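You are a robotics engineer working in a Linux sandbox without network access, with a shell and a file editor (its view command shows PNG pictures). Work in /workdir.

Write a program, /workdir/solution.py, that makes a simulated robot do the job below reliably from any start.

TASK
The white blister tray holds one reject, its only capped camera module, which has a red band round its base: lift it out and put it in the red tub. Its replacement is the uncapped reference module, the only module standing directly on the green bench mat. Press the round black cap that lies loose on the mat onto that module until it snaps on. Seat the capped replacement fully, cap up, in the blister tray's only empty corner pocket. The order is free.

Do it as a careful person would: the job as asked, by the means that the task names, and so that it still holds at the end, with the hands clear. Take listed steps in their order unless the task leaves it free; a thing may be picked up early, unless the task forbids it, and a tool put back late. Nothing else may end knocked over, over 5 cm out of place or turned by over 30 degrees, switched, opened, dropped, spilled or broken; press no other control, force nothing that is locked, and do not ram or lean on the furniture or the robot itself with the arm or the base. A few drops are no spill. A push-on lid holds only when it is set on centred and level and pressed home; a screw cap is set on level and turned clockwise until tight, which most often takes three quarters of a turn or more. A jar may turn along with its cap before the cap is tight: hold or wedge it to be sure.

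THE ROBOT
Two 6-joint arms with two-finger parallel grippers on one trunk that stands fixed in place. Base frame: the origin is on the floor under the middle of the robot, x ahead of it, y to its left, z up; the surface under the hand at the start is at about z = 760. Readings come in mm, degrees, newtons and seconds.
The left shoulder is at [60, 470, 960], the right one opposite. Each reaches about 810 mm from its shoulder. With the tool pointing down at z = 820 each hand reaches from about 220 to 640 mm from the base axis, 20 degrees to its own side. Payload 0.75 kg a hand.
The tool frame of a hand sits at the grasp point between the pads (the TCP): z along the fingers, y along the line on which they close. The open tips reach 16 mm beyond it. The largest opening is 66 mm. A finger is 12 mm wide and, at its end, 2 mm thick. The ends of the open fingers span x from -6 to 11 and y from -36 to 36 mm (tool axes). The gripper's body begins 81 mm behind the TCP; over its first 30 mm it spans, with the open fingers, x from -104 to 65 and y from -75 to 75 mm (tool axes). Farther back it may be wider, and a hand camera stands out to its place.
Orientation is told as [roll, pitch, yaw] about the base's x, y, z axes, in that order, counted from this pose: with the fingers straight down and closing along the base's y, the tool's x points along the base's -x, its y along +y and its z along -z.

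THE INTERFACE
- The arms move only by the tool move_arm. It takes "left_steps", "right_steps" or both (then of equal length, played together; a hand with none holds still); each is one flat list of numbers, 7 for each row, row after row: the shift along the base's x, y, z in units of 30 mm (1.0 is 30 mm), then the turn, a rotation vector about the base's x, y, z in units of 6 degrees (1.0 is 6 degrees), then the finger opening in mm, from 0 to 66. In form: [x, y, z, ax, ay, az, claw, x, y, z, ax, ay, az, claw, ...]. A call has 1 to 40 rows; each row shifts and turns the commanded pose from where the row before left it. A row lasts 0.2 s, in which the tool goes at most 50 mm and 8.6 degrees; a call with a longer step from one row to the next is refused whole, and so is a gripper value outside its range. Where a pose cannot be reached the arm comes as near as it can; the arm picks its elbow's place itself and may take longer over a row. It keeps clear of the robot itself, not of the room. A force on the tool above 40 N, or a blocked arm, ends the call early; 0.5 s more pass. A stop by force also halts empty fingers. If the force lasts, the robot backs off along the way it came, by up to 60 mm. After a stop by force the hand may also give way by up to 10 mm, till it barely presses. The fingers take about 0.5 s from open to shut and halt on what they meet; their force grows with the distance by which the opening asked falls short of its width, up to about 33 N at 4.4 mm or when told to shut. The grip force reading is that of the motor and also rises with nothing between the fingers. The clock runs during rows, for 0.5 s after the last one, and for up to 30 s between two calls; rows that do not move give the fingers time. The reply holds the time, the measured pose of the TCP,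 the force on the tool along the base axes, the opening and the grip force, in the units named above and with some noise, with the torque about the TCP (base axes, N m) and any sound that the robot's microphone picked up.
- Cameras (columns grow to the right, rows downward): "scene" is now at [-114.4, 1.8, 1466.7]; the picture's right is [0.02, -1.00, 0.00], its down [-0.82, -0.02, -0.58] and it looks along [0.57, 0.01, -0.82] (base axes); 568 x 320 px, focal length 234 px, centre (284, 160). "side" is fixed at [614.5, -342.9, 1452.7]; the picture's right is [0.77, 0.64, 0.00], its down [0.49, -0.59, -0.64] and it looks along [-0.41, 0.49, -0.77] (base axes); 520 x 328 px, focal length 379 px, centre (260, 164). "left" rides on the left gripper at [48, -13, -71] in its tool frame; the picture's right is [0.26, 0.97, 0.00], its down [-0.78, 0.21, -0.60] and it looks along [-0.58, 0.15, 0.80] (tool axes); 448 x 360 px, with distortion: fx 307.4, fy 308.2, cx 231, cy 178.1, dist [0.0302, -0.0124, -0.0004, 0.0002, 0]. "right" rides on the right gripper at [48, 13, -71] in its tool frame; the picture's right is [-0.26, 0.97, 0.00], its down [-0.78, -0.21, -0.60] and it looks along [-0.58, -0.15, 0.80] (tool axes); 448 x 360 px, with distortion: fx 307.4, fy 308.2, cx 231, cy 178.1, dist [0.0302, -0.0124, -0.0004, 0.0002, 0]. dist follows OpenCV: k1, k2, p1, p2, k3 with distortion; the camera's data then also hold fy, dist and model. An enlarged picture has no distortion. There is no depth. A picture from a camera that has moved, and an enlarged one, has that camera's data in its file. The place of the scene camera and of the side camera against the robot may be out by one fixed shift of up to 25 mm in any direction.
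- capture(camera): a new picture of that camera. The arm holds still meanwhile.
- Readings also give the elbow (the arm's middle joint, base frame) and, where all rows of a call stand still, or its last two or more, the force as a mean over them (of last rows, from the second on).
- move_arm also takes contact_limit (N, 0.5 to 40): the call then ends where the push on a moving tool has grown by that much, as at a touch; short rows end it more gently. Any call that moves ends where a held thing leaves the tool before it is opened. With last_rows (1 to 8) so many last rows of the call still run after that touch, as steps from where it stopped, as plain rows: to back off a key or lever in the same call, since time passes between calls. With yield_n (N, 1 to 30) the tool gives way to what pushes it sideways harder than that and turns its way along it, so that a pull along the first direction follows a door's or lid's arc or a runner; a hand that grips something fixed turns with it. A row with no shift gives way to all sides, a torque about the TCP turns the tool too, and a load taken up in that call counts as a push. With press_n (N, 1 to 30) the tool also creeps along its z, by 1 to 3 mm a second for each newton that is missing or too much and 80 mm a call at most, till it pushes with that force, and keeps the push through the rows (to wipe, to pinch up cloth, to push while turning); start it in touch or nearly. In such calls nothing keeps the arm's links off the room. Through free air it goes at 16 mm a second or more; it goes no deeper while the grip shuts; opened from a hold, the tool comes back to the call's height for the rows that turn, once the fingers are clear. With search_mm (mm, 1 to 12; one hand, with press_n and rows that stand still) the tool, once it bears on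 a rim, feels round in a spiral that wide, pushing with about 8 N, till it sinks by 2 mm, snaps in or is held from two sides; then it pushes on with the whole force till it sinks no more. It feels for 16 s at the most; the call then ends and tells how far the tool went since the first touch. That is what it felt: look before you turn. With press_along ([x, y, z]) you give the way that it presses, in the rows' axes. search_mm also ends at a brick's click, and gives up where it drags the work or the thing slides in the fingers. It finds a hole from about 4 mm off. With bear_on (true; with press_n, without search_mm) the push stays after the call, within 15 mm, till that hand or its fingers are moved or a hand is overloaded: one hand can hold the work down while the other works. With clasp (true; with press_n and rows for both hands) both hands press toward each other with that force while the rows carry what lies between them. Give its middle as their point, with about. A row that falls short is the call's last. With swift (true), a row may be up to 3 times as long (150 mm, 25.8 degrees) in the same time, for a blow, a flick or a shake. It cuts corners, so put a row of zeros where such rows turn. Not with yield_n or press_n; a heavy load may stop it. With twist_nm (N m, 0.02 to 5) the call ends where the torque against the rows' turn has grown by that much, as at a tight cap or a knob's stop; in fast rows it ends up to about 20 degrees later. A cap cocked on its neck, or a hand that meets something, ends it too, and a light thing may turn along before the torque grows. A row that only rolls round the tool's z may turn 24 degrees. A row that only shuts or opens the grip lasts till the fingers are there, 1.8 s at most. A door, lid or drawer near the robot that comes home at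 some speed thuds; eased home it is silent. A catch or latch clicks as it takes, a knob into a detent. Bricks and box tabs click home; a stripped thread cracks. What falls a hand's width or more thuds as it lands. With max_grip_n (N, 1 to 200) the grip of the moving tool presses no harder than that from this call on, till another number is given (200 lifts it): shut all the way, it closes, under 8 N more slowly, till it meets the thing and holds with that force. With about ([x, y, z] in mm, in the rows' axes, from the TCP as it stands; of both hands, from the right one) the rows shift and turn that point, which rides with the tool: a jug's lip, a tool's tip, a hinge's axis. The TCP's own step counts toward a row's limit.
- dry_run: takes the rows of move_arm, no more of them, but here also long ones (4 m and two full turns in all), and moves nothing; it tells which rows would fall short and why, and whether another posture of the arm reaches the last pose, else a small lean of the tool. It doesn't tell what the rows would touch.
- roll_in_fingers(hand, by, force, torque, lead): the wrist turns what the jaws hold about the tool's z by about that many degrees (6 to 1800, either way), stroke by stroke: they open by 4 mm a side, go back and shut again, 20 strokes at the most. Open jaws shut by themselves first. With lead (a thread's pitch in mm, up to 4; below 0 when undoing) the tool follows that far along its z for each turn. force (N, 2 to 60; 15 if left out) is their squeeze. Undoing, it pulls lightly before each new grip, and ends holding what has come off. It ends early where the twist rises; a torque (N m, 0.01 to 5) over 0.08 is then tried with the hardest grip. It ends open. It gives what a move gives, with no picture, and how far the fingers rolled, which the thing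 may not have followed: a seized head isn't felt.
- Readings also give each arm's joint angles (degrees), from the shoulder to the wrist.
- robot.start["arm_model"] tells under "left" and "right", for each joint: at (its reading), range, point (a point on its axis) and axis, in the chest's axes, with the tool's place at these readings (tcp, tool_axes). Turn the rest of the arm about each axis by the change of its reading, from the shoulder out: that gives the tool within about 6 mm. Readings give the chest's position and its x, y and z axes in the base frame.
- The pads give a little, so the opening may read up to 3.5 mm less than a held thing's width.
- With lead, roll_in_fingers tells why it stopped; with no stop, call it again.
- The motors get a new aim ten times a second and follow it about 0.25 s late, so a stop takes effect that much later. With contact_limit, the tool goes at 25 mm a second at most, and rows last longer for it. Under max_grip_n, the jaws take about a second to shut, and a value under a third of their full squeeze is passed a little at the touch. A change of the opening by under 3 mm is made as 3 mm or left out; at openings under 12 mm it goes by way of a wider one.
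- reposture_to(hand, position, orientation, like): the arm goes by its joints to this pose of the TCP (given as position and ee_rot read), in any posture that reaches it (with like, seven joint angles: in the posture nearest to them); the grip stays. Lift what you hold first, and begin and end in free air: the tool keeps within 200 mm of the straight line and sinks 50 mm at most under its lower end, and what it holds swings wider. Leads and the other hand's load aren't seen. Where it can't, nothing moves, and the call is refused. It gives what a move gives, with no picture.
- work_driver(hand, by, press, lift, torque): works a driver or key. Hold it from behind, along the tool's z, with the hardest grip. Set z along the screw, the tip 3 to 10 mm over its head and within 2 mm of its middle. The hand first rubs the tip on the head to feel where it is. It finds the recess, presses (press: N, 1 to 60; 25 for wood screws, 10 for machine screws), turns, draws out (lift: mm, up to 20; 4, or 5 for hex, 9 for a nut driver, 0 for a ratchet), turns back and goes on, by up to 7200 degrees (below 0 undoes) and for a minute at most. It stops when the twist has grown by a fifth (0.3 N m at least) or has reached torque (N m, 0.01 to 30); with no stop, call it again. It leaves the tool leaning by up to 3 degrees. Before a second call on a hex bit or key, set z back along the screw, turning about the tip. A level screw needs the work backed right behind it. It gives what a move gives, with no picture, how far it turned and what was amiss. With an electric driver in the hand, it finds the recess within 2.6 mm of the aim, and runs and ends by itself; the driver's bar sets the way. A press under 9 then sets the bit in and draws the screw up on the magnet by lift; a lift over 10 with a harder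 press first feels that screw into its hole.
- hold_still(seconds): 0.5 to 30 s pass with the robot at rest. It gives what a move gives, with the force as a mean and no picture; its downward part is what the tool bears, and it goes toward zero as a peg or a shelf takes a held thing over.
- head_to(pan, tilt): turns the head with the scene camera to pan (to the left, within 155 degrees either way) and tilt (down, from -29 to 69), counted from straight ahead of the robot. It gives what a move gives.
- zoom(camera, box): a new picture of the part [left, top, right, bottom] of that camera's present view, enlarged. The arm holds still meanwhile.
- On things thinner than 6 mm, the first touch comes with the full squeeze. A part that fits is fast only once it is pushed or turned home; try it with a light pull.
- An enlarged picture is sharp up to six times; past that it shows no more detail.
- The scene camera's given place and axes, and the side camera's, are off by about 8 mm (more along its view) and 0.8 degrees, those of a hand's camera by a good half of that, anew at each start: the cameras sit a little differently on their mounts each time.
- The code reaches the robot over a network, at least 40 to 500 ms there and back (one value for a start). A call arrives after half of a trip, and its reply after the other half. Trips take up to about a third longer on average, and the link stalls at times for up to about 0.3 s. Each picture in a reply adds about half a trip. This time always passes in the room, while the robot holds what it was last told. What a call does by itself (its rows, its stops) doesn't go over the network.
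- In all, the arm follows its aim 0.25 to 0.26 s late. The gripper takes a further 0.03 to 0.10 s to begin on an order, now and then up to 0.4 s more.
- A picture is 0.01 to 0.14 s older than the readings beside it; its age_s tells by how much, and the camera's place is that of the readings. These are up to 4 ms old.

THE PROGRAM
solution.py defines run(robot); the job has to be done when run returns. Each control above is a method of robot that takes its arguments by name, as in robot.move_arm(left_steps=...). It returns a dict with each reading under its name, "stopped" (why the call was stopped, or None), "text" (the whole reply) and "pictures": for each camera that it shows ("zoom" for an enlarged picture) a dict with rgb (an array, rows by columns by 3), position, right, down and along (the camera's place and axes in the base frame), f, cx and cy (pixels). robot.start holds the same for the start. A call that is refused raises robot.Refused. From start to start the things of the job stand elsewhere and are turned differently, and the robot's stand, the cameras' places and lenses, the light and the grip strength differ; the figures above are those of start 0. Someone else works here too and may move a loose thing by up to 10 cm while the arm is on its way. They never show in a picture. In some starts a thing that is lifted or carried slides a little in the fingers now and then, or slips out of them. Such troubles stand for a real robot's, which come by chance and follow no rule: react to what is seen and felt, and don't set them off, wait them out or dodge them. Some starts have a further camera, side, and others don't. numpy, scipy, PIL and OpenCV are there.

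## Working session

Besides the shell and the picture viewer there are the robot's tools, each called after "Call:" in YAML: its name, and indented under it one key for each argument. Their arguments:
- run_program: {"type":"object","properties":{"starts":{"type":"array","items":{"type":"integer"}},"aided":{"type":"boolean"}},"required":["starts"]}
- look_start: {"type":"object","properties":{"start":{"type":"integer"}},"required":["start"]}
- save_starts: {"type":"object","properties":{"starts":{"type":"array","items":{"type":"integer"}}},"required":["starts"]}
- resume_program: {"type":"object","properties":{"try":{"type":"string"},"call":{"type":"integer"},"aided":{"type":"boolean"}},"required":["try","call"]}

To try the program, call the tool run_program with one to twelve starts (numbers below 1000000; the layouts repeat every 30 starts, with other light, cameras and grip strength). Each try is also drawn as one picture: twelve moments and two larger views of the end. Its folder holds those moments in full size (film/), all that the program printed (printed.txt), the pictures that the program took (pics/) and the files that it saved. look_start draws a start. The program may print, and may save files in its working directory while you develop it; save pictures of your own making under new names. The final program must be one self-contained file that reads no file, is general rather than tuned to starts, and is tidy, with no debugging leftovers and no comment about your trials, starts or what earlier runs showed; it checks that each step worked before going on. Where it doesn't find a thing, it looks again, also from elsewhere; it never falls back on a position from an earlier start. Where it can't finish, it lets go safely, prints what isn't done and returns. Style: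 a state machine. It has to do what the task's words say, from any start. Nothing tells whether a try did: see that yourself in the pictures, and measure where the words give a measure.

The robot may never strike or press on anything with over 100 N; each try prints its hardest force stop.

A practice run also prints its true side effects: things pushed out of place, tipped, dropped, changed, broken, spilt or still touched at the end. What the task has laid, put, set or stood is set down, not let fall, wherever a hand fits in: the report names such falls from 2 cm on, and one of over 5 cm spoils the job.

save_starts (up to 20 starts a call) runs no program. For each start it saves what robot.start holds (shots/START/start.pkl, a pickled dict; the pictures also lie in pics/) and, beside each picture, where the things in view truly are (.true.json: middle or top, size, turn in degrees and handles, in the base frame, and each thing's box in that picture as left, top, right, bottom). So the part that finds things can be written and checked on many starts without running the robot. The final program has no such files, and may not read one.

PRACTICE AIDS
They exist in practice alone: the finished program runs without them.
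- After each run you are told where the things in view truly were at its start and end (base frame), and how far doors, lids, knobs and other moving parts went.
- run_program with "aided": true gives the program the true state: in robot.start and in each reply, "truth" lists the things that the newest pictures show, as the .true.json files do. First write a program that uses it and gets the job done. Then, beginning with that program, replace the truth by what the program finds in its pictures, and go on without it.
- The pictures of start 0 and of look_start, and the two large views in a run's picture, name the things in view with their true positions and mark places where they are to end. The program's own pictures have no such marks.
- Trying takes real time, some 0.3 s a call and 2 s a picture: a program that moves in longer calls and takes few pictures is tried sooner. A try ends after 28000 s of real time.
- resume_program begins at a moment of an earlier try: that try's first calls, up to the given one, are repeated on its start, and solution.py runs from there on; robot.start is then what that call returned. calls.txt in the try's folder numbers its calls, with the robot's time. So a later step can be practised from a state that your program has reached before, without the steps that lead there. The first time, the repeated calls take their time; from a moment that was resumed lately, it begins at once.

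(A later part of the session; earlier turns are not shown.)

View /workdir/tmp/a.png

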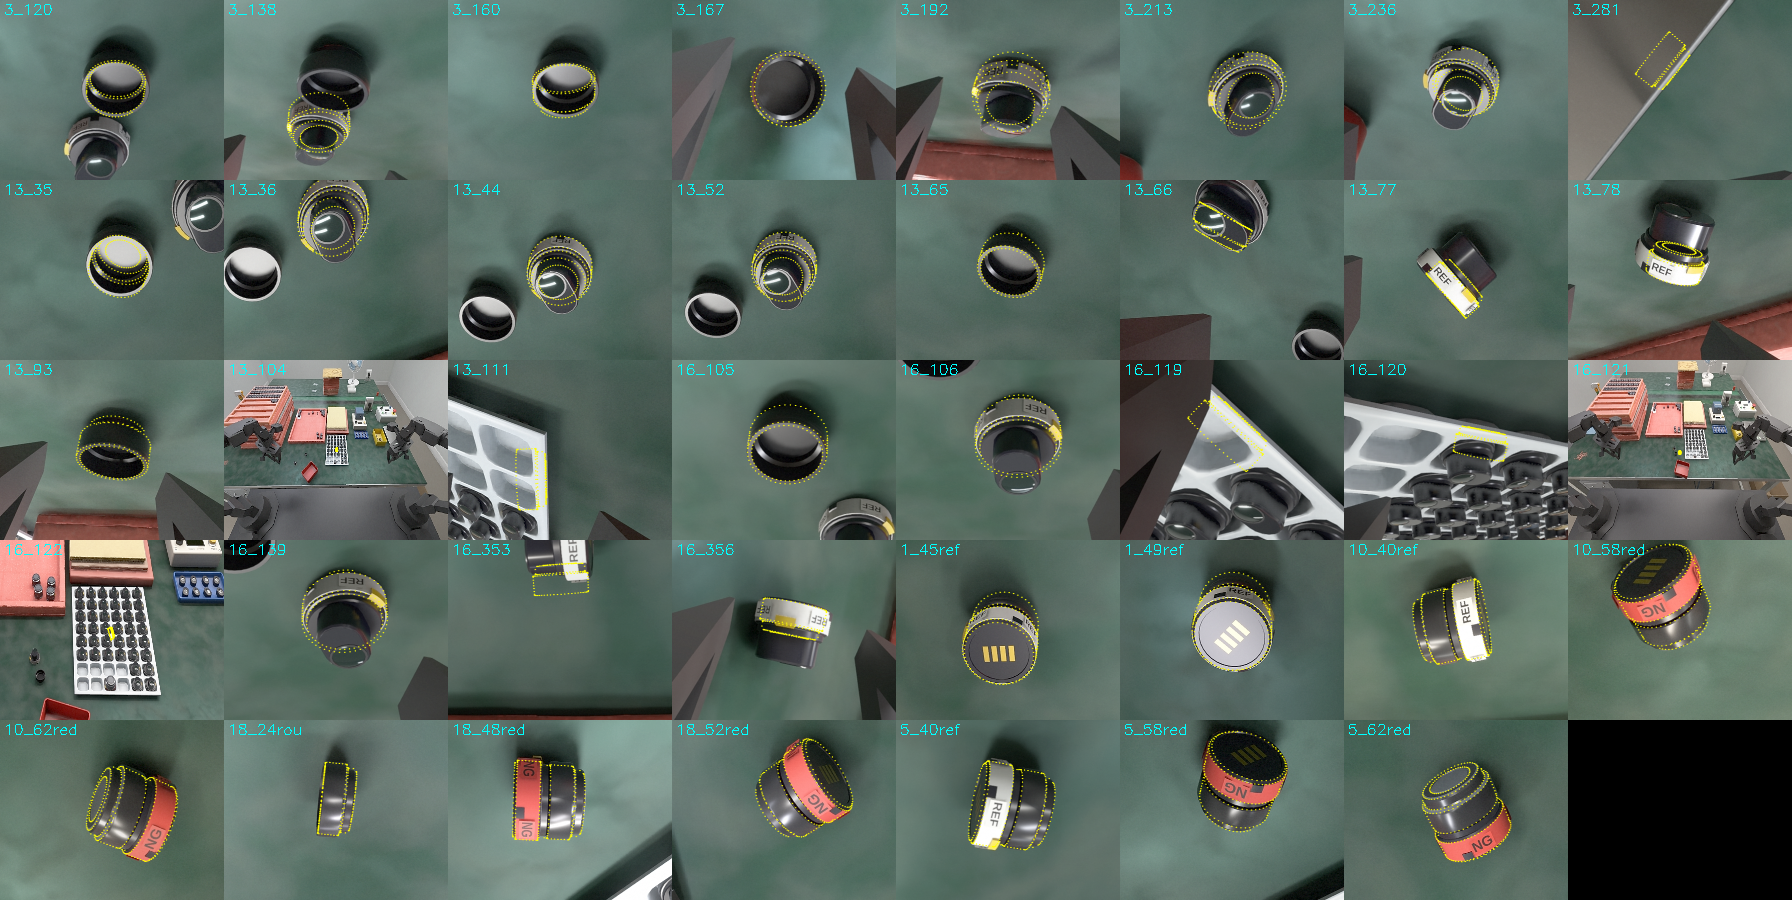

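```bash
cd /workdir && wc -l src/*.py && cat src/10_core.py src/20_arm.py
```

```text
  177 src/10_core.py
  169 src/20_arm.py
  160 src/30_fit.py
  232 src/40_models.py
  166 src/50_find.py
  124 src/60_survey.py
  345 src/70_hand.py
  128 src/80_plan.py
  280 src/90_job.py
 1781 total
import contextlib
import copy
import enum
import itertools
import math
from dataclasses import dataclass

import cv2
import numpy as np
from scipy import ndimage
from scipy.spatial.transform import Rotation

# ---------------------------------------------------------------------------
# Geometry (mm, degrees, base frame)
# ---------------------------------------------------------------------------

UP = np.array([0.0, 0.0, 1.0])
BENCH_Z = 760.0
TOOL_DOWN = np.diag([-1.0, 1.0, -1.0])


def unit(v):
    return v / np.linalg.norm(v, axis=-1, keepdims=True)


def turn(rotvec):
    """Rotation matrix of a rotation vector in radians."""
    return cv2.Rodrigues(np.asarray(rotvec, float))[0]


def turn_between(first, second):
    """Rotation vector, in radians, that takes one orientation to another."""
    return Rotation.from_matrix(second @ first.T).as_rotvec()


def swing(a, b):
    """The least rotation that takes the direction a to the direction b."""
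    axis = np.cross(a, b)
    size = np.linalg.norm(axis)
    return np.eye(3) if size < 1e-9 else turn(axis / size * math.atan2(size, a @ b))


def angle_between(a, b):
    return math.degrees(math.atan2(np.linalg.norm(np.cross(a, b)), a @ b))


def tool_pose(yaw, tilt):
    """Tool axes with a level closing line and the fingers leaning toward yaw."""
    return Rotation.from_euler("ZY", [yaw, -tilt], degrees=True).as_matrix() @ TOOL_DOWN


def yawed(yaw):
    return turn(UP * math.radians(yaw))


def wrapped(angle):
    return (angle + 180) % 360 - 180


def at_height(point, z):
    return np.array([point[0], point[1], z], float)


def flat_distance(a, b):
    return math.hypot(a[0] - b[0], a[1] - b[1])


class Pose:
    """Place and axes of a thing; its third axis points up."""

    def __init__(self, origin, axes=None):
        self.origin = np.array(origin, float)
        self.axes = np.eye(3) if axes is None else axes

    @property
    def up(self):
        return self.axes[:, 2]

    @property
    def yaw(self):
        return math.degrees(math.atan2(self.axes[1, 0], self.axes[0, 0]))

    def to_world(self, points):
        return np.asarray(points, float) @ self.axes.T + self.origin

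    def to_local(self, points):
        return (np.asarray(points, float) - self.origin) @ self.axes

    def carry(self, local):
        """The pose in the world of one that is given in this frame."""
        return Pose(self.to_world(local.origin), self.axes @ local.axes)

    def relative(self, pose):
        return Pose(self.to_local(pose.origin), self.axes.T @ pose.axes)

    def moved(self, shift):
        return Pose(self.origin + shift, self.axes)


class View:
    """A picture with its camera, free of lens distortion."""

    def __init__(self, picture):
        self.position = np.array(picture["position"], float)
        u, _, v = np.linalg.svd(np.array([picture[k] for k in ("right", "down", "along")], float))
        self.axes = u @ v
        self.f, self.cx, self.cy = picture["f"], picture["cx"], picture["cy"]
        rgb = np.ascontiguousarray(picture["rgb"], np.uint8)
        self.height, self.width = rgb.shape[:2]
        if picture.get("dist") is not None:
            lens = np.array([[self.f, 0, self.cx], [0, picture.get("fy", self.f), self.cy], [0, 0, 1]])
            ideal = np.array([[self.f, 0, self.cx], [0, self.f, self.cy], [0, 0, 1]])
            grid = cv2.initUndistortRectifyMap(lens, np.array(picture["dist"], float), None, ideal,
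                                               (self.width, self.height), cv2.CV_32FC1)
            rgb = cv2.remap(rgb, *grid, cv2.INTER_CUBIC, borderMode=cv2.BORDER_REPLICATE)
        self.rgb = rgb
        self.slopes = {}
        self.hidden = np.zeros(rgb.shape[:2], np.uint8)

    @property
    def pose(self):
        return Pose(self.position, self.axes.T)

    def placed(self, pose):
        """The same camera somewhere else, to work out where things will show."""
        camera = copy.copy(self)
        camera.position, camera.axes = pose.origin, pose.axes.T
        return camera

    def without(self, solids):
        """The same picture with all hidden that convex solids, given by their corners, cover."""
        view = copy.copy(self)
        view.hidden = self.hidden.copy()
        for corners in solids:
            pixels = np.clip(self.project(corners), -5000, 5000).astype(np.int32)
            cv2.fillConvexPoly(view.hidden, cv2.convexHull(pixels), 255)
        return view

    def blurred_slopes(self, sigma):
        """Slopes of brightness and greenness to the right and downward, scaled to the blur."""
        if sigma not in self.slopes:
            image = shades(self, sigma)
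            self.slopes[sigma] = np.dstack([cv2.Sobel(image, -1, *way) for way in ((1, 0), (0, 1))]) * (sigma / 8)
        return self.slopes[sigma]

    def depth(self, points):
        return (np.asarray(points, float) - self.position) @ self.axes[2]

    def project(self, points):
        local = (np.asarray(points, float) - self.position) @ self.axes.T
        return local[..., :2] / np.maximum(local[..., 2:], 1.0) * self.f + (self.cx, self.cy)

    def rays(self, pixels):
        xy = (np.asarray(pixels, float) - (self.cx, self.cy)) / self.f
        return np.concatenate([xy, np.ones_like(xy[..., :1])], -1) @ self.axes

    def on_plane(self, pixels, z):
        rays = self.rays(pixels)
        return self.position + rays * ((z - self.position[2]) / rays[..., 2:])

    def inside(self, pixels, margin=0):
        u, v = pixels[..., 0], pixels[..., 1]
        return (u >= margin) & (u <= self.width - 1 - margin) & (v >= margin) & (v <= self.height - 1 - margin)

    def clear(self, pixels, margin=0):
        """Which pixels are within the picture and not marked as hidden."""
        return self.inside(pixels, margin) & (sample(self.hidden, pixels) == 0)

    def box_round(self, point, radius):
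        """Zoom box that holds a ball round the point."""
        u, v = self.project(point)
        half_h = min(max(radius * self.f / max(self.depth(point), 1.0), self.height / 12), self.height / 2)
        half_w = half_h * self.width / self.height
        u, v = np.clip(u, half_w, self.width - half_w), np.clip(v, half_h, self.height - half_h)
        return [max(0, int(u - half_w)), max(0, int(v - half_h)),
                min(self.width, int(u + half_w)), min(self.height, int(v + half_h))]


# ---------------------------------------------------------------------------
# Arms
# ---------------------------------------------------------------------------

JOINTS = [0, 1, 3, 4, 5, 6]                                  # the six that move
DEAD_BAND = np.array([0.17, 1.05, 0.36, 0.06, 0.06, 0.06])  # degrees by which friction makes a joint trail
STIFFNESS = np.array([2.4, 2.4, 2.4, 0.8, 0.8, 0.4])        # N m for each degree


class Kinematics:
    def __init__(self, model, chest):
        self.home = np.array(model["at"])[JOINTS]
        self.low, self.high = np.array(model["range"])[JOINTS].T
        self.points = np.array(model["point"])[JOINTS] + chest
        self.axes = unit(np.array(model["axis"])[JOINTS])
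        self.tcp = np.array(model["tcp"]) + chest
        u, _, v = np.linalg.svd(np.array(model["tool_axes"]).T)
        self.tool = u @ v
        self.shoulder = self.points[1]

    def forward(self, q):
        """Pose of the tool and its Jacobian at the joint angles q."""
        rot, shift, axes, points = np.eye(3), np.zeros(3), [], []
        for axis, point, angle in zip(self.axes, self.points, np.radians(q - self.home)):
            axes.append(rot @ axis)
            points.append(rot @ point + shift)
            step = turn(axis * angle)
            shift = shift + rot @ (point - step @ point)
            rot = rot @ step
        tcp, axes = rot @ self.tcp + shift, np.array(axes)
        return Pose(tcp, rot @ self.tool), np.vstack([np.cross(axes, tcp - np.array(points)).T, axes.T])

    def inverse(self, goal, seed):
        """Joint angles near the seed for a pose, or None if it is out of reach."""
        q = np.array(seed, float)
        weight = np.array([1, 1, 1, 200, 200, 200.0])
        for _ in range(40):
            pose, jacobian = self.forward(q)
            miss = np.r_[goal.origin - pose.origin, turn_between(pose.axes, goal.axes)] * weight
            if np.abs(miss).max() < 0.005:
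                return q
            jacobian = jacobian * weight[:, None]
            step = np.degrees(np.linalg.solve(jacobian.T @ jacobian + 4 * np.eye(6), jacobian.T @ miss))
            q += step * min(1.0, 20 / np.abs(step).max())
        return None


class Setback(Exception):
    """A step went wrong; the job is looked over again."""


class OutOfSight(Setback):
    """A thing is not seen where it should be."""


class Arm:
    """One arm, moved so that its joints' friction is made up for."""

    def __init__(self, robot, side):
        self.robot, self.side = robot, side
        self.kin = Kinematics(robot.start["arm_model"][side], np.array(robot.start["chest position"]))
        self.opening = 66.0
        self.read(robot.start)
        self.command = self.q.copy()
        self.lens = View(robot.start["pictures"][side])
        self.mount = self.lens.pose.relative(self.tool)     # the tool as it is read, from the camera
        self.fingers = self.mount                           # the tool as it is seen

    def read(self, reply):
        self.reply = reply
        turned = Rotation.from_euler("xyz", reply[self.side + "_ee_rot"], degrees=True).as_matrix()
        self.tool = Pose(reply[self.side + "_position"], turned @ TOOL_DOWN)
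        self.width = reply[self.side + "_width"]
        self.force = np.array(reply.get(self.side + "_mean force", reply[self.side + "_force"]), float)
        angles = np.array(reply[self.side + "_joint angles"])[JOINTS]
        solved = self.kin.inverse(self.tool, angles)
        self.q = angles if solved is None else solved

    def solve(self, pose, seed):
        q = self.kin.inverse(pose, seed)
        if q is None:
            raise Setback(f"the {self.side} arm cannot reach {np.round(pose.origin)}")
        return q

    def play(self, commands, **options):
        """Sends joint commands as rows of move_arm."""
        pose, rows = self.kin.forward(self.command)[0], []
        for q in commands:
            following = self.kin.forward(q)[0]
            shift, spin = following.origin - pose.origin, np.degrees(turn_between(pose.axes, following.axes))
            parts = int(max(np.linalg.norm(shift) / 48, np.linalg.norm(spin) / 8.2)) + 1
            rows += [[*(shift / parts / 30), *(spin / parts / 6), self.opening]] * parts
            pose = following
        self.command = commands[-1]
        for first in range(0, len(rows), 40):
            steps = [float(x) for row in rows[first:first + 40] for x in row]
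            self.read(self.robot.move_arm(**{self.side + "_steps": steps}, **options))
            if self.reply["stopped"]:
                self.command = self.q.copy()
                raise Setback(f"the {self.side} arm was stopped: {self.reply['stopped']}")

    def travel(self, poses, pace):
        """Leads the joints along straight lines through the poses, at so many mm a row."""
        pose, q, commands = self.tool, self.q, []
        anchor, lead = q, np.clip(self.command - q, -DEAD_BAND, DEAD_BAND)
        for goal in poses:
            shift, spin = goal.origin - pose.origin, turn_between(pose.axes, goal.axes)
            count = int(max(np.linalg.norm(shift) / pace, np.degrees(np.linalg.norm(spin)) / 4.5)) + 1
            shares = np.arange(1, count + 1) / count
            if count > 2:
                shares = np.r_[0.4 / count, shares[:-1], 1 - 0.3 / count, 1.0]
            for share in shares:
                q = self.solve(Pose(pose.origin + shift * share, turn(spin * share) @ pose.axes), q)
                moving = np.abs(q - anchor) > 0.08
                lead, anchor = np.where(moving, np.sign(q - anchor) * DEAD_BAND, lead), np.where(moving, q, anchor)
                commands.append(q + lead)
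            pose = goal
        self.play(commands + commands[-1:])
        self.command = self.q + lead

    def go(self, *poses, within=4.0, pace=22.0):
        """Moves through the poses, and corrects until the last is reached within so many mm."""
        goal = poses[-1]
        self.travel(poses, pace)
        for _ in range(4):
            miss = np.linalg.norm(goal.origin - self.tool.origin)
            skew = math.degrees(np.linalg.norm(turn_between(self.tool.axes, goal.axes)))
            if miss < within and skew < 0.3 + within / 3:
                break
            if miss > 40:
                raise Setback(f"the {self.side} arm fell short of {np.round(goal.origin)}")
            self.travel([goal], pace)

    def advance(self, point, pace=5.0):
        """Goes on to a point without turning. It is exact while every joint keeps its way."""
        pose, shift = self.kin.forward(self.command)[0], point - self.tool.origin
        count = max(1, int(np.linalg.norm(shift) / pace))
        commands = [self.solve(pose.moved(shift * (k + 1) / count), self.command) for k in range(count)]
        self.play(commands + commands[-1:])
        F = yawed(self.bearing(point)).T; print("    adv", self.side, F @ shift, F @ (self.tool.origin - point), round(self.reach(point)))  #dbg

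    def sink(self, shift):
        """Goes on straight down by a few mm. The base joint and the elbow, which hardly have to
        move for that, are left without lead, or they would creep on."""
        lead = (self.command - self.q) * (0, 1, 0.15, 1, 1, 1)
        steps = [self.solve(self.tool.moved(shift * share), self.q) + lead for share in (0.0, 0.5, 1.0)]
        point = self.tool.origin + shift  #dbg
        self.play(steps + steps[-1:])
        F = yawed(self.bearing(point)).T; print("    snk", self.side, F @ shift, F @ (self.tool.origin - point), round(self.reach(point)))  #dbg

    def lean(self, rest, force):
        """The command that makes the tool push with a force, from a command that pushes with none."""
        jacobian = self.kin.forward(self.q)[1]
        return rest + (jacobian[:3].T @ force) / 1000 / STIFFNESS

    def set_opening(self, opening, **options):
        self.opening = float(opening)
        self.play([self.command] * 3, **options)

    def camera_at(self, tool):
        return self.lens.placed(tool.carry(self.mount.relative(Pose((0, 0, 0)))))

    def look(self, point=None, radius=None):
        """A picture from the hand's camera, enlarged round a point if one is given."""
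        if point is None:
            return View(self.robot.capture(camera=self.side)["pictures"][self.side])
        box = self.camera_at(self.tool).box_round(point, radius)
        return View(self.robot.zoom(camera=self.side, box=box)["pictures"]["zoom"])
```

```bash
cd /workdir && cat src/30_fit.py src/40_models.py
```

```text
# ---------------------------------------------------------------------------
# Fitting edge models to pictures
# ---------------------------------------------------------------------------

BRIGHTER, DARKER, GREENER, ANY = (1.0, 0.0), (-1.0, 0.0), (0.0, 1.0), (0.0, 0.0)


class Edges:
    """Edge points of a model, each with the change that the picture shows along `across`."""

    def __init__(self, points, along, across, change=ANY):
        self.points = np.asarray(points, float).reshape(-1, 3)
        self.along = np.broadcast_to(along, self.points.shape).astype(float)
        self.across = np.broadcast_to(across, self.points.shape).astype(float)
        self.change = np.broadcast_to(change, (len(self.points), 2)).astype(float)

    def __getitem__(self, keep):
        return Edges(self.points[keep], self.along[keep], self.across[keep], self.change[keep])

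    @staticmethod
    def join(parts):
        return Edges(*(np.concatenate([getattr(p, k) for p in parts]) for k in ("points", "along", "across", "change")))

    @staticmethod
    def line(start, end, across, change, spacing):
        start, end = np.array(start, float), np.array(end, float)
        count = max(2, int(np.linalg.norm(end - start) / spacing) + 1)
        return Edges(np.linspace(start, end, count), unit(end - start), across, change)

    @staticmethod
    def ring(radius, z, change, count=72):
        angles = (np.arange(count) + 0.5) * 2 * math.pi / count
        out = np.c_[np.cos(angles), np.sin(angles), np.zeros(count)]
        return Edges(out * radius + UP * z, np.cross(UP, out), out, change)

    def arc(self, eye, least=-1.0, most=1.0):
        """The points that face the eye by so much: 1 is right toward it, -1 right away."""
        facing = (unit((eye - self.points) * (1, 1, 0)) * self.across).sum(1)
        return self[(facing >= least) & (facing <= most)]

    def raised(self, height):
        return Edges(self.points + UP * height, self.along, self.across, self.change)

    def seen_from(self, eye, solids):
        """Drops the points that lie behind solids, given as upright cylinders (radius, low, high)."""
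        seen = np.ones(len(self.points), bool)
        slope = (eye - self.points) / np.maximum(eye[2] - self.points[:, 2:], 1e-3)
        for radius, low, high in solids:
            rise = np.linspace(low, high, 12) - self.points[:, 2:]
            x, y = (self.points[:, k:k + 1] + slope[:, k:k + 1] * rise for k in (0, 1))
            seen &= ~((rise > 0.2) & (np.hypot(x, y) < radius)).any(1)
        return self[seen]


def sample(image, pixels):
    flat = pixels.reshape(-1, 2).astype(np.float32)
    grid = np.pad(flat, ((0, -len(flat) % 1024), (0, 0))).reshape(-1, 1024, 2)
    values = cv2.remap(image, grid, None, cv2.INTER_LINEAR, borderMode=cv2.BORDER_REPLICATE)
    return values.reshape(-1, *image.shape[2:])[:len(flat)].reshape(*pixels.shape[:-1], *image.shape[2:])


def smooth(image, sigma):
    return cv2.GaussianBlur(image.astype(np.float32), (0, 0), sigma)


def shades(view, sigma=0.7):
    """Brightness and greenness of a picture."""
    rgb = view.rgb.astype(np.float32)
    return np.dstack([smooth(rgb.mean(2), sigma), smooth(2 * (rgb[..., 1] - rgb[..., 0]), max(sigma, 1.1))])


def trace(view, pose, edges):
    """The edge points within the picture, their pixels and the picture's directions across them."""
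    points = pose.to_world(edges.points)
    pixels = view.project(points)
    along = unit(view.project(points + 0.05 * edges.along @ pose.axes.T) - pixels + 1e-12)
    normals = np.c_[along[:, 1], -along[:, 0]]
    across = view.project(points + 0.05 * edges.across @ pose.axes.T) - pixels
    normals *= np.where((normals * across).sum(1) < 0, -1, 1)[:, None]
    keep = view.clear(pixels, 3) & (view.depth(points) > 20)
    return edges[keep], pixels[keep], normals[keep]


def response(slope, change):
    """How well slopes (points, places, shades) show the change expected at each point."""
    signed = (slope * change[:, None]).sum(-1)
    return np.where(change.any(1)[:, None], signed, 0.7 * np.linalg.norm(slope, axis=-1))


def search_edges(view, edges, pose, shifts, sigma, full):
    """Scores, from 0 to 1, for the pose moved by each of the shifts. An edge counts in full
    from the slope `full` on, in a picture blurred by sigma."""
    image = view.blurred_slopes(sigma)
    edges, _, normals = trace(view, pose, edges)
    if len(normals) < 12:
        return np.zeros(len(shifts))
    points, scores = pose.to_world(edges.points), []
    for part in np.array_split(shifts, len(shifts) * len(points) // 300000 + 1):
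        pixels = view.project(points[:, None] + part[None])
        slopes = sample(image, pixels)
        across = slopes[..., :2] * normals[:, None, :1] + slopes[..., 2:] * normals[:, None, 1:]
        along = slopes[..., :2] * normals[:, None, 1:] - slopes[..., 2:] * normals[:, None, :1]
        value = response(across, edges.change) - 0.5 * np.abs(response(along, edges.change))
        scores.append((value / (np.abs(value) + full) * view.inside(pixels)).mean(0))
    return np.concatenate(scores)


def shifts_in_view(view, point, across, along, step, depth_step):
    """A grid of shifts across and along the line of sight to a point."""
    sight = unit(point - view.position)
    first = unit(np.cross(sight, view.axes[1]))
    a, b = (np.arange(-int(r / s), int(r / s) + 1) * s for r, s in ((across, step), (along, depth_step)))
    return np.stack(np.meshgrid(a, a, b), -1).reshape(-1, 3) @ np.array([first, np.cross(sight, first), sight])


def fit_edges(view, model, pose, reaches, shift_sd, turn_sd, floor=2.5, prior=None):
    """Refines a pose so that model(pose), a set of Edges, lies on the picture's edges.

    Each pass searches `reach` mm to either side. The pose is held near the prior by the standard
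    deviations in mm and, about its own axes, in degrees. Returns the pose and the share of edge
    points that found their edge."""
    image, prior, share = shades(view), prior or pose, 0.0
    stiffness = 1 / np.r_[np.broadcast_to(shift_sd, 3), np.radians(np.broadcast_to(turn_sd, 3))]
    for reach in reaches:
        edges, pixels, normals = trace(view, pose, model(pose))
        if len(pixels) < 12:
            return pose, 0.0
        scale = view.f / view.depth(pose.to_world(edges.points))
        span = np.clip(reach * scale, 1.5, 40)
        offsets = np.arange(-int(2 * span.max()) - 1, int(2 * span.max()) + 2) / 2
        spots = pixels[:, None] + normals[:, None] * offsets[None, :, None]
        aside, ahead = np.c_[-normals[:, 1], normals[:, 0]][:, None], 0.75 * normals[:, None]
        slope = response(sum(sample(image, spots + k * aside + ahead) - sample(image, spots + k * aside - ahead)
                             for k in (-1.2, 0, 1.2)) / 4.5, edges.change)
        peak = np.zeros_like(slope, bool)
        peak[:, 1:-1] = (slope[:, 1:-1] >= slope[:, :-2]) & (slope[:, 1:-1] > slope[:, 2:]) & (slope[:, 1:-1] > floor)
        near = np.abs(offsets) / span[:, None]
        merit = np.where(peak & (near <= 1), np.sqrt(np.maximum(slope, 0)) * np.exp(-near ** 2), 0)
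        best, found = np.clip(merit.argmax(1), 1, len(offsets) - 2), merit.max(1) > 0
        low, mid, high = (slope[np.arange(len(best)), best + k] for k in (-1, 0, 1))
        bend = np.minimum(low - 2 * mid + high, -1e-6)
        targets = pixels + normals * (offsets[best] + np.clip(0.25 * (low - high) / bend, -0.25, 0.25))[:, None]
        trust = found * np.clip(mid / (3 * floor), 0, 1)
        for _ in range(4):
            points = pose.to_world(edges.points)
            now = view.project(points)
            miss = ((targets - now) * normals).sum(1)
            outward = (normals * (now - (view.cx, view.cy))).sum(1)[:, None]
            pull = (normals @ view.axes[:2] * view.f - outward * view.axes[2]) / view.depth(points)[:, None]
            frame = np.kron(np.eye(2), pose.axes)
            jacobian = np.c_[pull, np.cross(points - pose.origin, pull)] @ frame
            weight = trust / (1 + (miss / np.maximum(0.4 * span, 0.6)) ** 2) ** 2
            drift = np.r_[prior.origin - pose.origin, turn_between(pose.axes, prior.axes)] @ frame
            step = np.linalg.solve(jacobian.T @ (jacobian * weight[:, None]) + np.diag(stiffness ** 2),
                                   jacobian.T @ (weight * miss) + stiffness ** 2 * drift)
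            pose = Pose(pose.origin + pose.axes @ step[:3], pose.axes @ turn(step[3:]))
        share = float(np.mean(found & (np.abs(miss) < np.maximum(1.0, 0.15 * scale))))
    return pose, share


# ---------------------------------------------------------------------------
# Shapes of the fingers, the cap, the modules, the tray and the tub
# ---------------------------------------------------------------------------

TIP = np.array([2.85, 0.0, 16.0])     # the middle between the fingertips, in tool axes
CAP_RADIUS, CAP_HEIGHT = 11.875, 11.25
MODULE_RADIUS, MODULE_HEIGHT = 12.6, 20.0
CAP_SEAT = 12.0               # height of a seated cap's lower rim above the module's foot
PITCH, ROWS, COLUMNS, TRAY_BORDER, POCKET_RIM = 33.75, 8, 6, 21.9, 14.83
TRAY_SIZE = np.array([ROWS - 1, COLUMNS - 1]) * PITCH + 2 * TRAY_BORDER
TRAY_HEIGHT, POCKET_DEPTH = 11.0, 10.0
TUB_SIZE, TUB_HEIGHT = np.array([90.0, 110.0]), 35.0

MODULE_SOLIDS = [(11.6, 8.8, 11.5), (10.0, 11.5, 20.8)]


def finger_edges(opening):
    """Outline of both fingertips, in tool axes, as the hand's camera sees it."""
    parts = []
    for side in (-1, 1):
        near, far = (TIP + (x, side * opening / 2, 0) for x in (5.08, -5.08))
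        outer = near + (0, side * 1.37, 0)
        out_way, in_way = np.array([0.189, side * 0.443, -1]), np.array([-0.351, side * 0.096, -1])
        parts += [Edges.line(near - (0.8, 0, 0), far + (0.8, 0, 0), UP, ANY, 0.4),
                  Edges.line(outer + out_way, outer + 24 * out_way, (0, side, 0), ANY, 0.8),
                  Edges.line(far + in_way, far + 28 * in_way, (-1, 0, 0), ANY, 1.0)]
    return Edges.join(parts)


def finger_solids(opening):
    """Corners of the space that each finger takes up, in tool axes."""
    return [np.array([TIP + (x * (6.5 + spread * rise), side * (opening / 2 + y + flare * rise), 1.5 - rise)
                      for rise in (0, 62) for x, spread in ((1, 0.19), (-1, 0.36))
                      for y, flare in ((-1.5, 0.09), (3, 0.45))]) for side in (-1, 1)]


def box_corners(size, height):
    return np.array(list(itertools.product((-size[0] / 2, size[0] / 2), (-size[1] / 2, size[1] / 2), (0, height))))


def cap_edges(eye):
    """The rings on a cap's top, from the middle of its lower rim."""
    ring = Edges.ring
    return Edges.join([
        ring(7.16, CAP_HEIGHT, BRIGHTER).arc(eye, most=0), ring(6.14, 11.15, DARKER).arc(eye, 0.3),
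        ring(9.84, 11.05, DARKER).arc(eye, 0.3), ring(9.84, 11.05, ANY).arc(eye, most=0.3),
        ring(10.67, 7.93, BRIGHTER).arc(eye, 0.1),
        ring(CAP_RADIUS, 7.43, DARKER).arc(eye, 0.3), ring(CAP_RADIUS, 7.43, ANY).arc(eye, -0.2, 0.3)])


def mouth_edges(eye):
    """The rim and the inner shoulder of a cap that lies open side up."""
    ring = Edges.ring
    return Edges.join([
        ring(11.8, 0, DARKER).arc(eye, 0.1), ring(11.8, 0, ANY).arc(eye, most=0.1),
        ring(10.55, 0, BRIGHTER).arc(eye, most=0.2), ring(10.55, 0, ANY).arc(eye, 0.2),
        ring(10.55, 7.0, DARKER).arc(eye, most=-0.6), ring(9.45, 7.5, BRIGHTER).arc(eye, most=-0.6)])


def module_edges(eye):
    """The light band round the reference module's base, with its bright upper rim."""
    ring = Edges.ring
    return Edges.join([ring(12.6, 1.54, DARKER).arc(eye, 0.2), ring(12.33, 8.84, BRIGHTER, 96),
                       ring(12.65, 8.84, DARKER, 96).arc(eye, most=0.25)]).seen_from(eye, MODULE_SOLIDS)


def seated_cap_edges(eye):
    return cap_edges(eye - UP * CAP_SEAT).raised(CAP_SEAT)


def band_edges(eye):
    """What shows of the light band under a cap."""
    return module_edges(eye).arc(eye, 0.3)


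class Shape:
    """A turned part, with its origin in the middle of its foot."""

    def __init__(self, name, outline, rings, banded, standing, upturned=None):
        self.name, self.outline = name, np.array(outline)
        self.standing, self.upturned = standing, upturned   # give the edges that show best in these poses
        self.height = outline[-1][1]
        self.middle = UP * self.height / 2
        self.hull = np.concatenate([Edges.ring(radius, z, ANY, 16).points for radius, z in outline])
        parts = [Edges.ring(radius, z, ANY, 48) for radius, z in rings]
        for z, way in BAND_RIMS if banded else ():
            rim = Edges.ring(MODULE_RADIUS, z, ANY, 64)
            parts.append(Edges(rim.points, rim.along, way, DARKER))
        self.rings = Edges.join(parts)

    def tumbled(self, eye):
        """Its rings and the outline of its walls, as far as they show from any side."""
        parts, bearing, distance = [self.rings], math.atan2(eye[1], eye[0]), math.hypot(eye[0], eye[1])
        for (radius, low), (above, high) in zip(self.outline, self.outline[1:]):
            for side in (-1, 1) if radius == above and distance > 3 * radius else ():
                out = turn(UP * (bearing + side * math.acos(radius / distance)))[:, 0]
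                parts.append(Edges.line(out * radius + UP * (low + 0.4), out * radius + UP * (high - 0.4), out, ANY, 1.0))
        edges = Edges.join(parts)
        sight = edges.points[:, None] + unit(eye - edges.points)[:, None] * np.arange(0.7, 24, 1.2)[:, None]
        solid = np.interp(sight[..., 2], self.outline[:, 1], self.outline[:, 0], 0, 0)
        return edges[~(np.hypot(sight[..., 0], sight[..., 1]) < solid - 0.2).any(1)]

    def edges_for(self, pose):
        if abs(pose.up[2]) < 0.82:
            return self.tumbled
        return self.standing if pose.up[2] > 0 else self.upturned or self.tumbled

    def underside(self, pose):
        """The point below its middle that is level with its lowest point."""
        return at_height(pose.to_world(self.middle), pose.to_world(self.hull)[:, 2].min())


def on_module(profile):
    return [(radius, z + CAP_SEAT) for radius, z in profile]


BAND_RIMS = [(1.5, -UP), (8.87, UP)]
CAP_OUTLINE = [(CAP_RADIUS, 0.0), (CAP_RADIUS, 7.43), (10.67, 7.93), (10.67, 10.3), (9.84, 11.05)]
CAP_RINGS = [(11.8, 0.0), (10.6, 0.0), (CAP_RADIUS, 7.43), (10.8, 8.0), (9.84, 11.05), (7.16, CAP_HEIGHT)]
BASE_OUTLINE = [(11.85, 0.7), (MODULE_RADIUS, 1.5), (MODULE_RADIUS, 8.87), (11.6, 8.9), (11.6, 11.5)]
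BARREL_OUTLINE = [(10.0, 11.6), (10.0, MODULE_HEIGHT)]
CAPPED_FORM = (BASE_OUTLINE + on_module(CAP_OUTLINE), BASE_OUTLINE[:1] + on_module(CAP_RINGS), True)

CAP = Shape("loose cap", CAP_OUTLINE, CAP_RINGS, False, cap_edges, mouth_edges)
MODULE = Shape("uncapped module", BASE_OUTLINE + BARREL_OUTLINE, BASE_OUTLINE[::4] + BARREL_OUTLINE[1:], True, module_edges)
CAPPED = Shape("capped module", *CAPPED_FORM, seated_cap_edges)
REPLACEMENT = Shape("capped replacement", *CAPPED_FORM, lambda eye: Edges.join([seated_cap_edges(eye), band_edges(eye)]))


def stands(pose):
    return angle_between(pose.up, UP) < 15


def seen_by(view, edges):
    """The model that fit_edges takes, for edges that depend on the eye's place."""
    return lambda pose: edges(pose.to_local(view.position))


def tub_edges(eye):
    """The tub's outline: the foot of the walls that face the eye, and the rim of the others."""
    parts = []
    for axis, side in itertools.product((0, 1), (-1, 1)):
        out, along = side * np.eye(3)[[axis, 1 - axis]]
        middle = out * TUB_SIZE[axis] / 2 + UP * (0 if eye @ out > TUB_SIZE[axis] / 2 else TUB_HEIGHT)
        half = along * (TUB_SIZE[1 - axis] / 2 - 10)
        parts.append(Edges.line(middle - half, middle + half, out, GREENER, 1.5))
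    return Edges.join(parts)


def pocket_centre(row, column):
    return np.array([(row - (ROWS - 1) / 2) * PITCH, (column - (COLUMNS - 1) / 2) * PITCH, 0.0])


def tray_edges():
    """The tray's outline and the rims of its pockets, from the middle of its top."""
    x, y, _ = pocket_centre(ROWS - 1, COLUMNS - 1) + TRAY_BORDER
    outline, rims = [], []
    for side in (-1, 1):
        outline += [Edges.line((side * x, 5 - y, 0), (side * x, y - 5, 0), (side, 0, 0), DARKER, 2),
                    Edges.line((5 - x, side * y, 0), (x - 5, side * y, 0), (0, side, 0), DARKER, 2)]
        for row, column in np.ndindex(ROWS, COLUMNS):
            for out, along in np.eye(3)[[[0, 1], [1, 0]]]:
                middle = pocket_centre(row, column) + side * POCKET_RIM * out
                rims.append(Edges.line(middle - 6 * along, middle + 6 * along, side * out, BRIGHTER, 2.9))
    return Edges.join(outline), Edges.join(outline + rims)


TRAY_OUTLINE, TRAY_EDGES = tray_edges()


def fit_part(view, edges, guess, across, along, tilt_sd, tilts=(0,), step=0.45):
    """Pose and share of found edges of a cap or module within `across` and `along` mm of a guess.
    The search starts from each pair of the tilts, in degrees."""
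    model, scale = seen_by(view, edges), view.f / view.depth(guess.origin)
    shifts = shifts_in_view(view, guess.origin, across, along, step, 5.5 * step)
    middle, starts = UP * np.median(model(guess).points[:, 2]), []
    for tilt in itertools.product(tilts, tilts, [0]):
        axes = guess.axes @ turn(np.radians(tilt))
        pose = Pose(guess.to_world(middle) - axes @ middle, axes)
        scores = search_edges(view, model(pose)[::2], pose, shifts, max(0.8, round(0.45 * step * scale, 1)), 4.0)
        starts.append((scores.max(), pose.moved(shifts[scores.argmax()])))
    start = max(starts, key=lambda found: found[0])[1]
    return fit_edges(view, model, start, (1.35 * step, 1.35 * step, 0.5, 0.4, 0.3, 0.3), 10.0, tilt_sd)


def fit_tumbled(view, shape, middle, across):
    """Pose and share of found edges of a part that lies anyhow, with its middle near a point."""
    model, blur = seen_by(view, shape.tumbled), round(0.7 * view.f / view.depth(middle), 1)

    def best_fit(poses, shifts, count):
        starts = []
        for pose in poses:
            edges = model(pose)[::2]
            scores = search_edges(view, edges, pose, shifts, blur, 3.0)
            starts.append((scores.max() * len(edges.points) ** 0.5, pose.moved(shifts[scores.argmax()])))
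        fits = [fit_edges(view, model, start, (1.6, 1.2, 0.8, 0.6, 0.4, 0.4), 10.0, (15, 15, 0.1), 1.5)
                for _, start in sorted(starts, key=lambda found: -found[0])[:count]]
        return max(fits, key=lambda fit: len(model(fit[0]).points) * (fit[1] - 0.35))

    def posed(middle, axes):
        return Pose(middle - axes @ shape.middle, axes)

    heights = np.linspace(-0.995, 0.995, 160)
    spiral = [turn(UP * 2.4 * k) @ turn((0, math.acos(z), 0)) for k, z in enumerate(heights)]
    rough, _ = best_fit([posed(middle, axes) for axes in spiral], shifts_in_view(view, middle, across, 16, 1.3, 16), 10)
    nearby = [posed(rough.to_world(shape.middle), rough.axes @ turn(np.radians(tilt)))
              for tilt in itertools.product((-8, 0, 8), (-8, 0, 8), [0])]
    return best_fit(nearby, shifts_in_view(view, middle, 3, 16, 0.7, 4), 4)


def track(view, edges, guess, tilt_sd, tilts=(0,), least=0.5):
    """Pose of a cap or module that is expected at the guess, or None. It searches ever more widely."""
    best = guess, 0.0
    for across in (3, 8, 16):
        fit = fit_part(view, edges, guess, across, min(1.3 * across, 11), tilt_sd, tilts if across < 10 else (0,))
        best = max(best, fit, key=lambda fit: fit[1])
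        if best[1] > least + 0.15:
            break
    track.share = (across, round(best[1], 2))  #dbg
    return best[0] if best[1] > least else None


def fit_fingers(view, tool, opening):
    """Where the fingers truly are as the camera sees them, and the share of their outline found."""
    edges = finger_edges(opening)
    shifts = shifts_in_view(view, tool.to_world(TIP), 14, 22, 0.8, 2.0)
    scores = search_edges(view, edges[::2], tool, shifts, 1.2, 3.0)
    fits = [fit_edges(view, lambda pose: edges, tool.moved(shifts[k]), (1.2, 0.8, 0.5, 0.5), 10.0, 0.15)
            for k in np.argsort(-scores)[:3]]
    return max(fits, key=lambda fit: fit[1])
```

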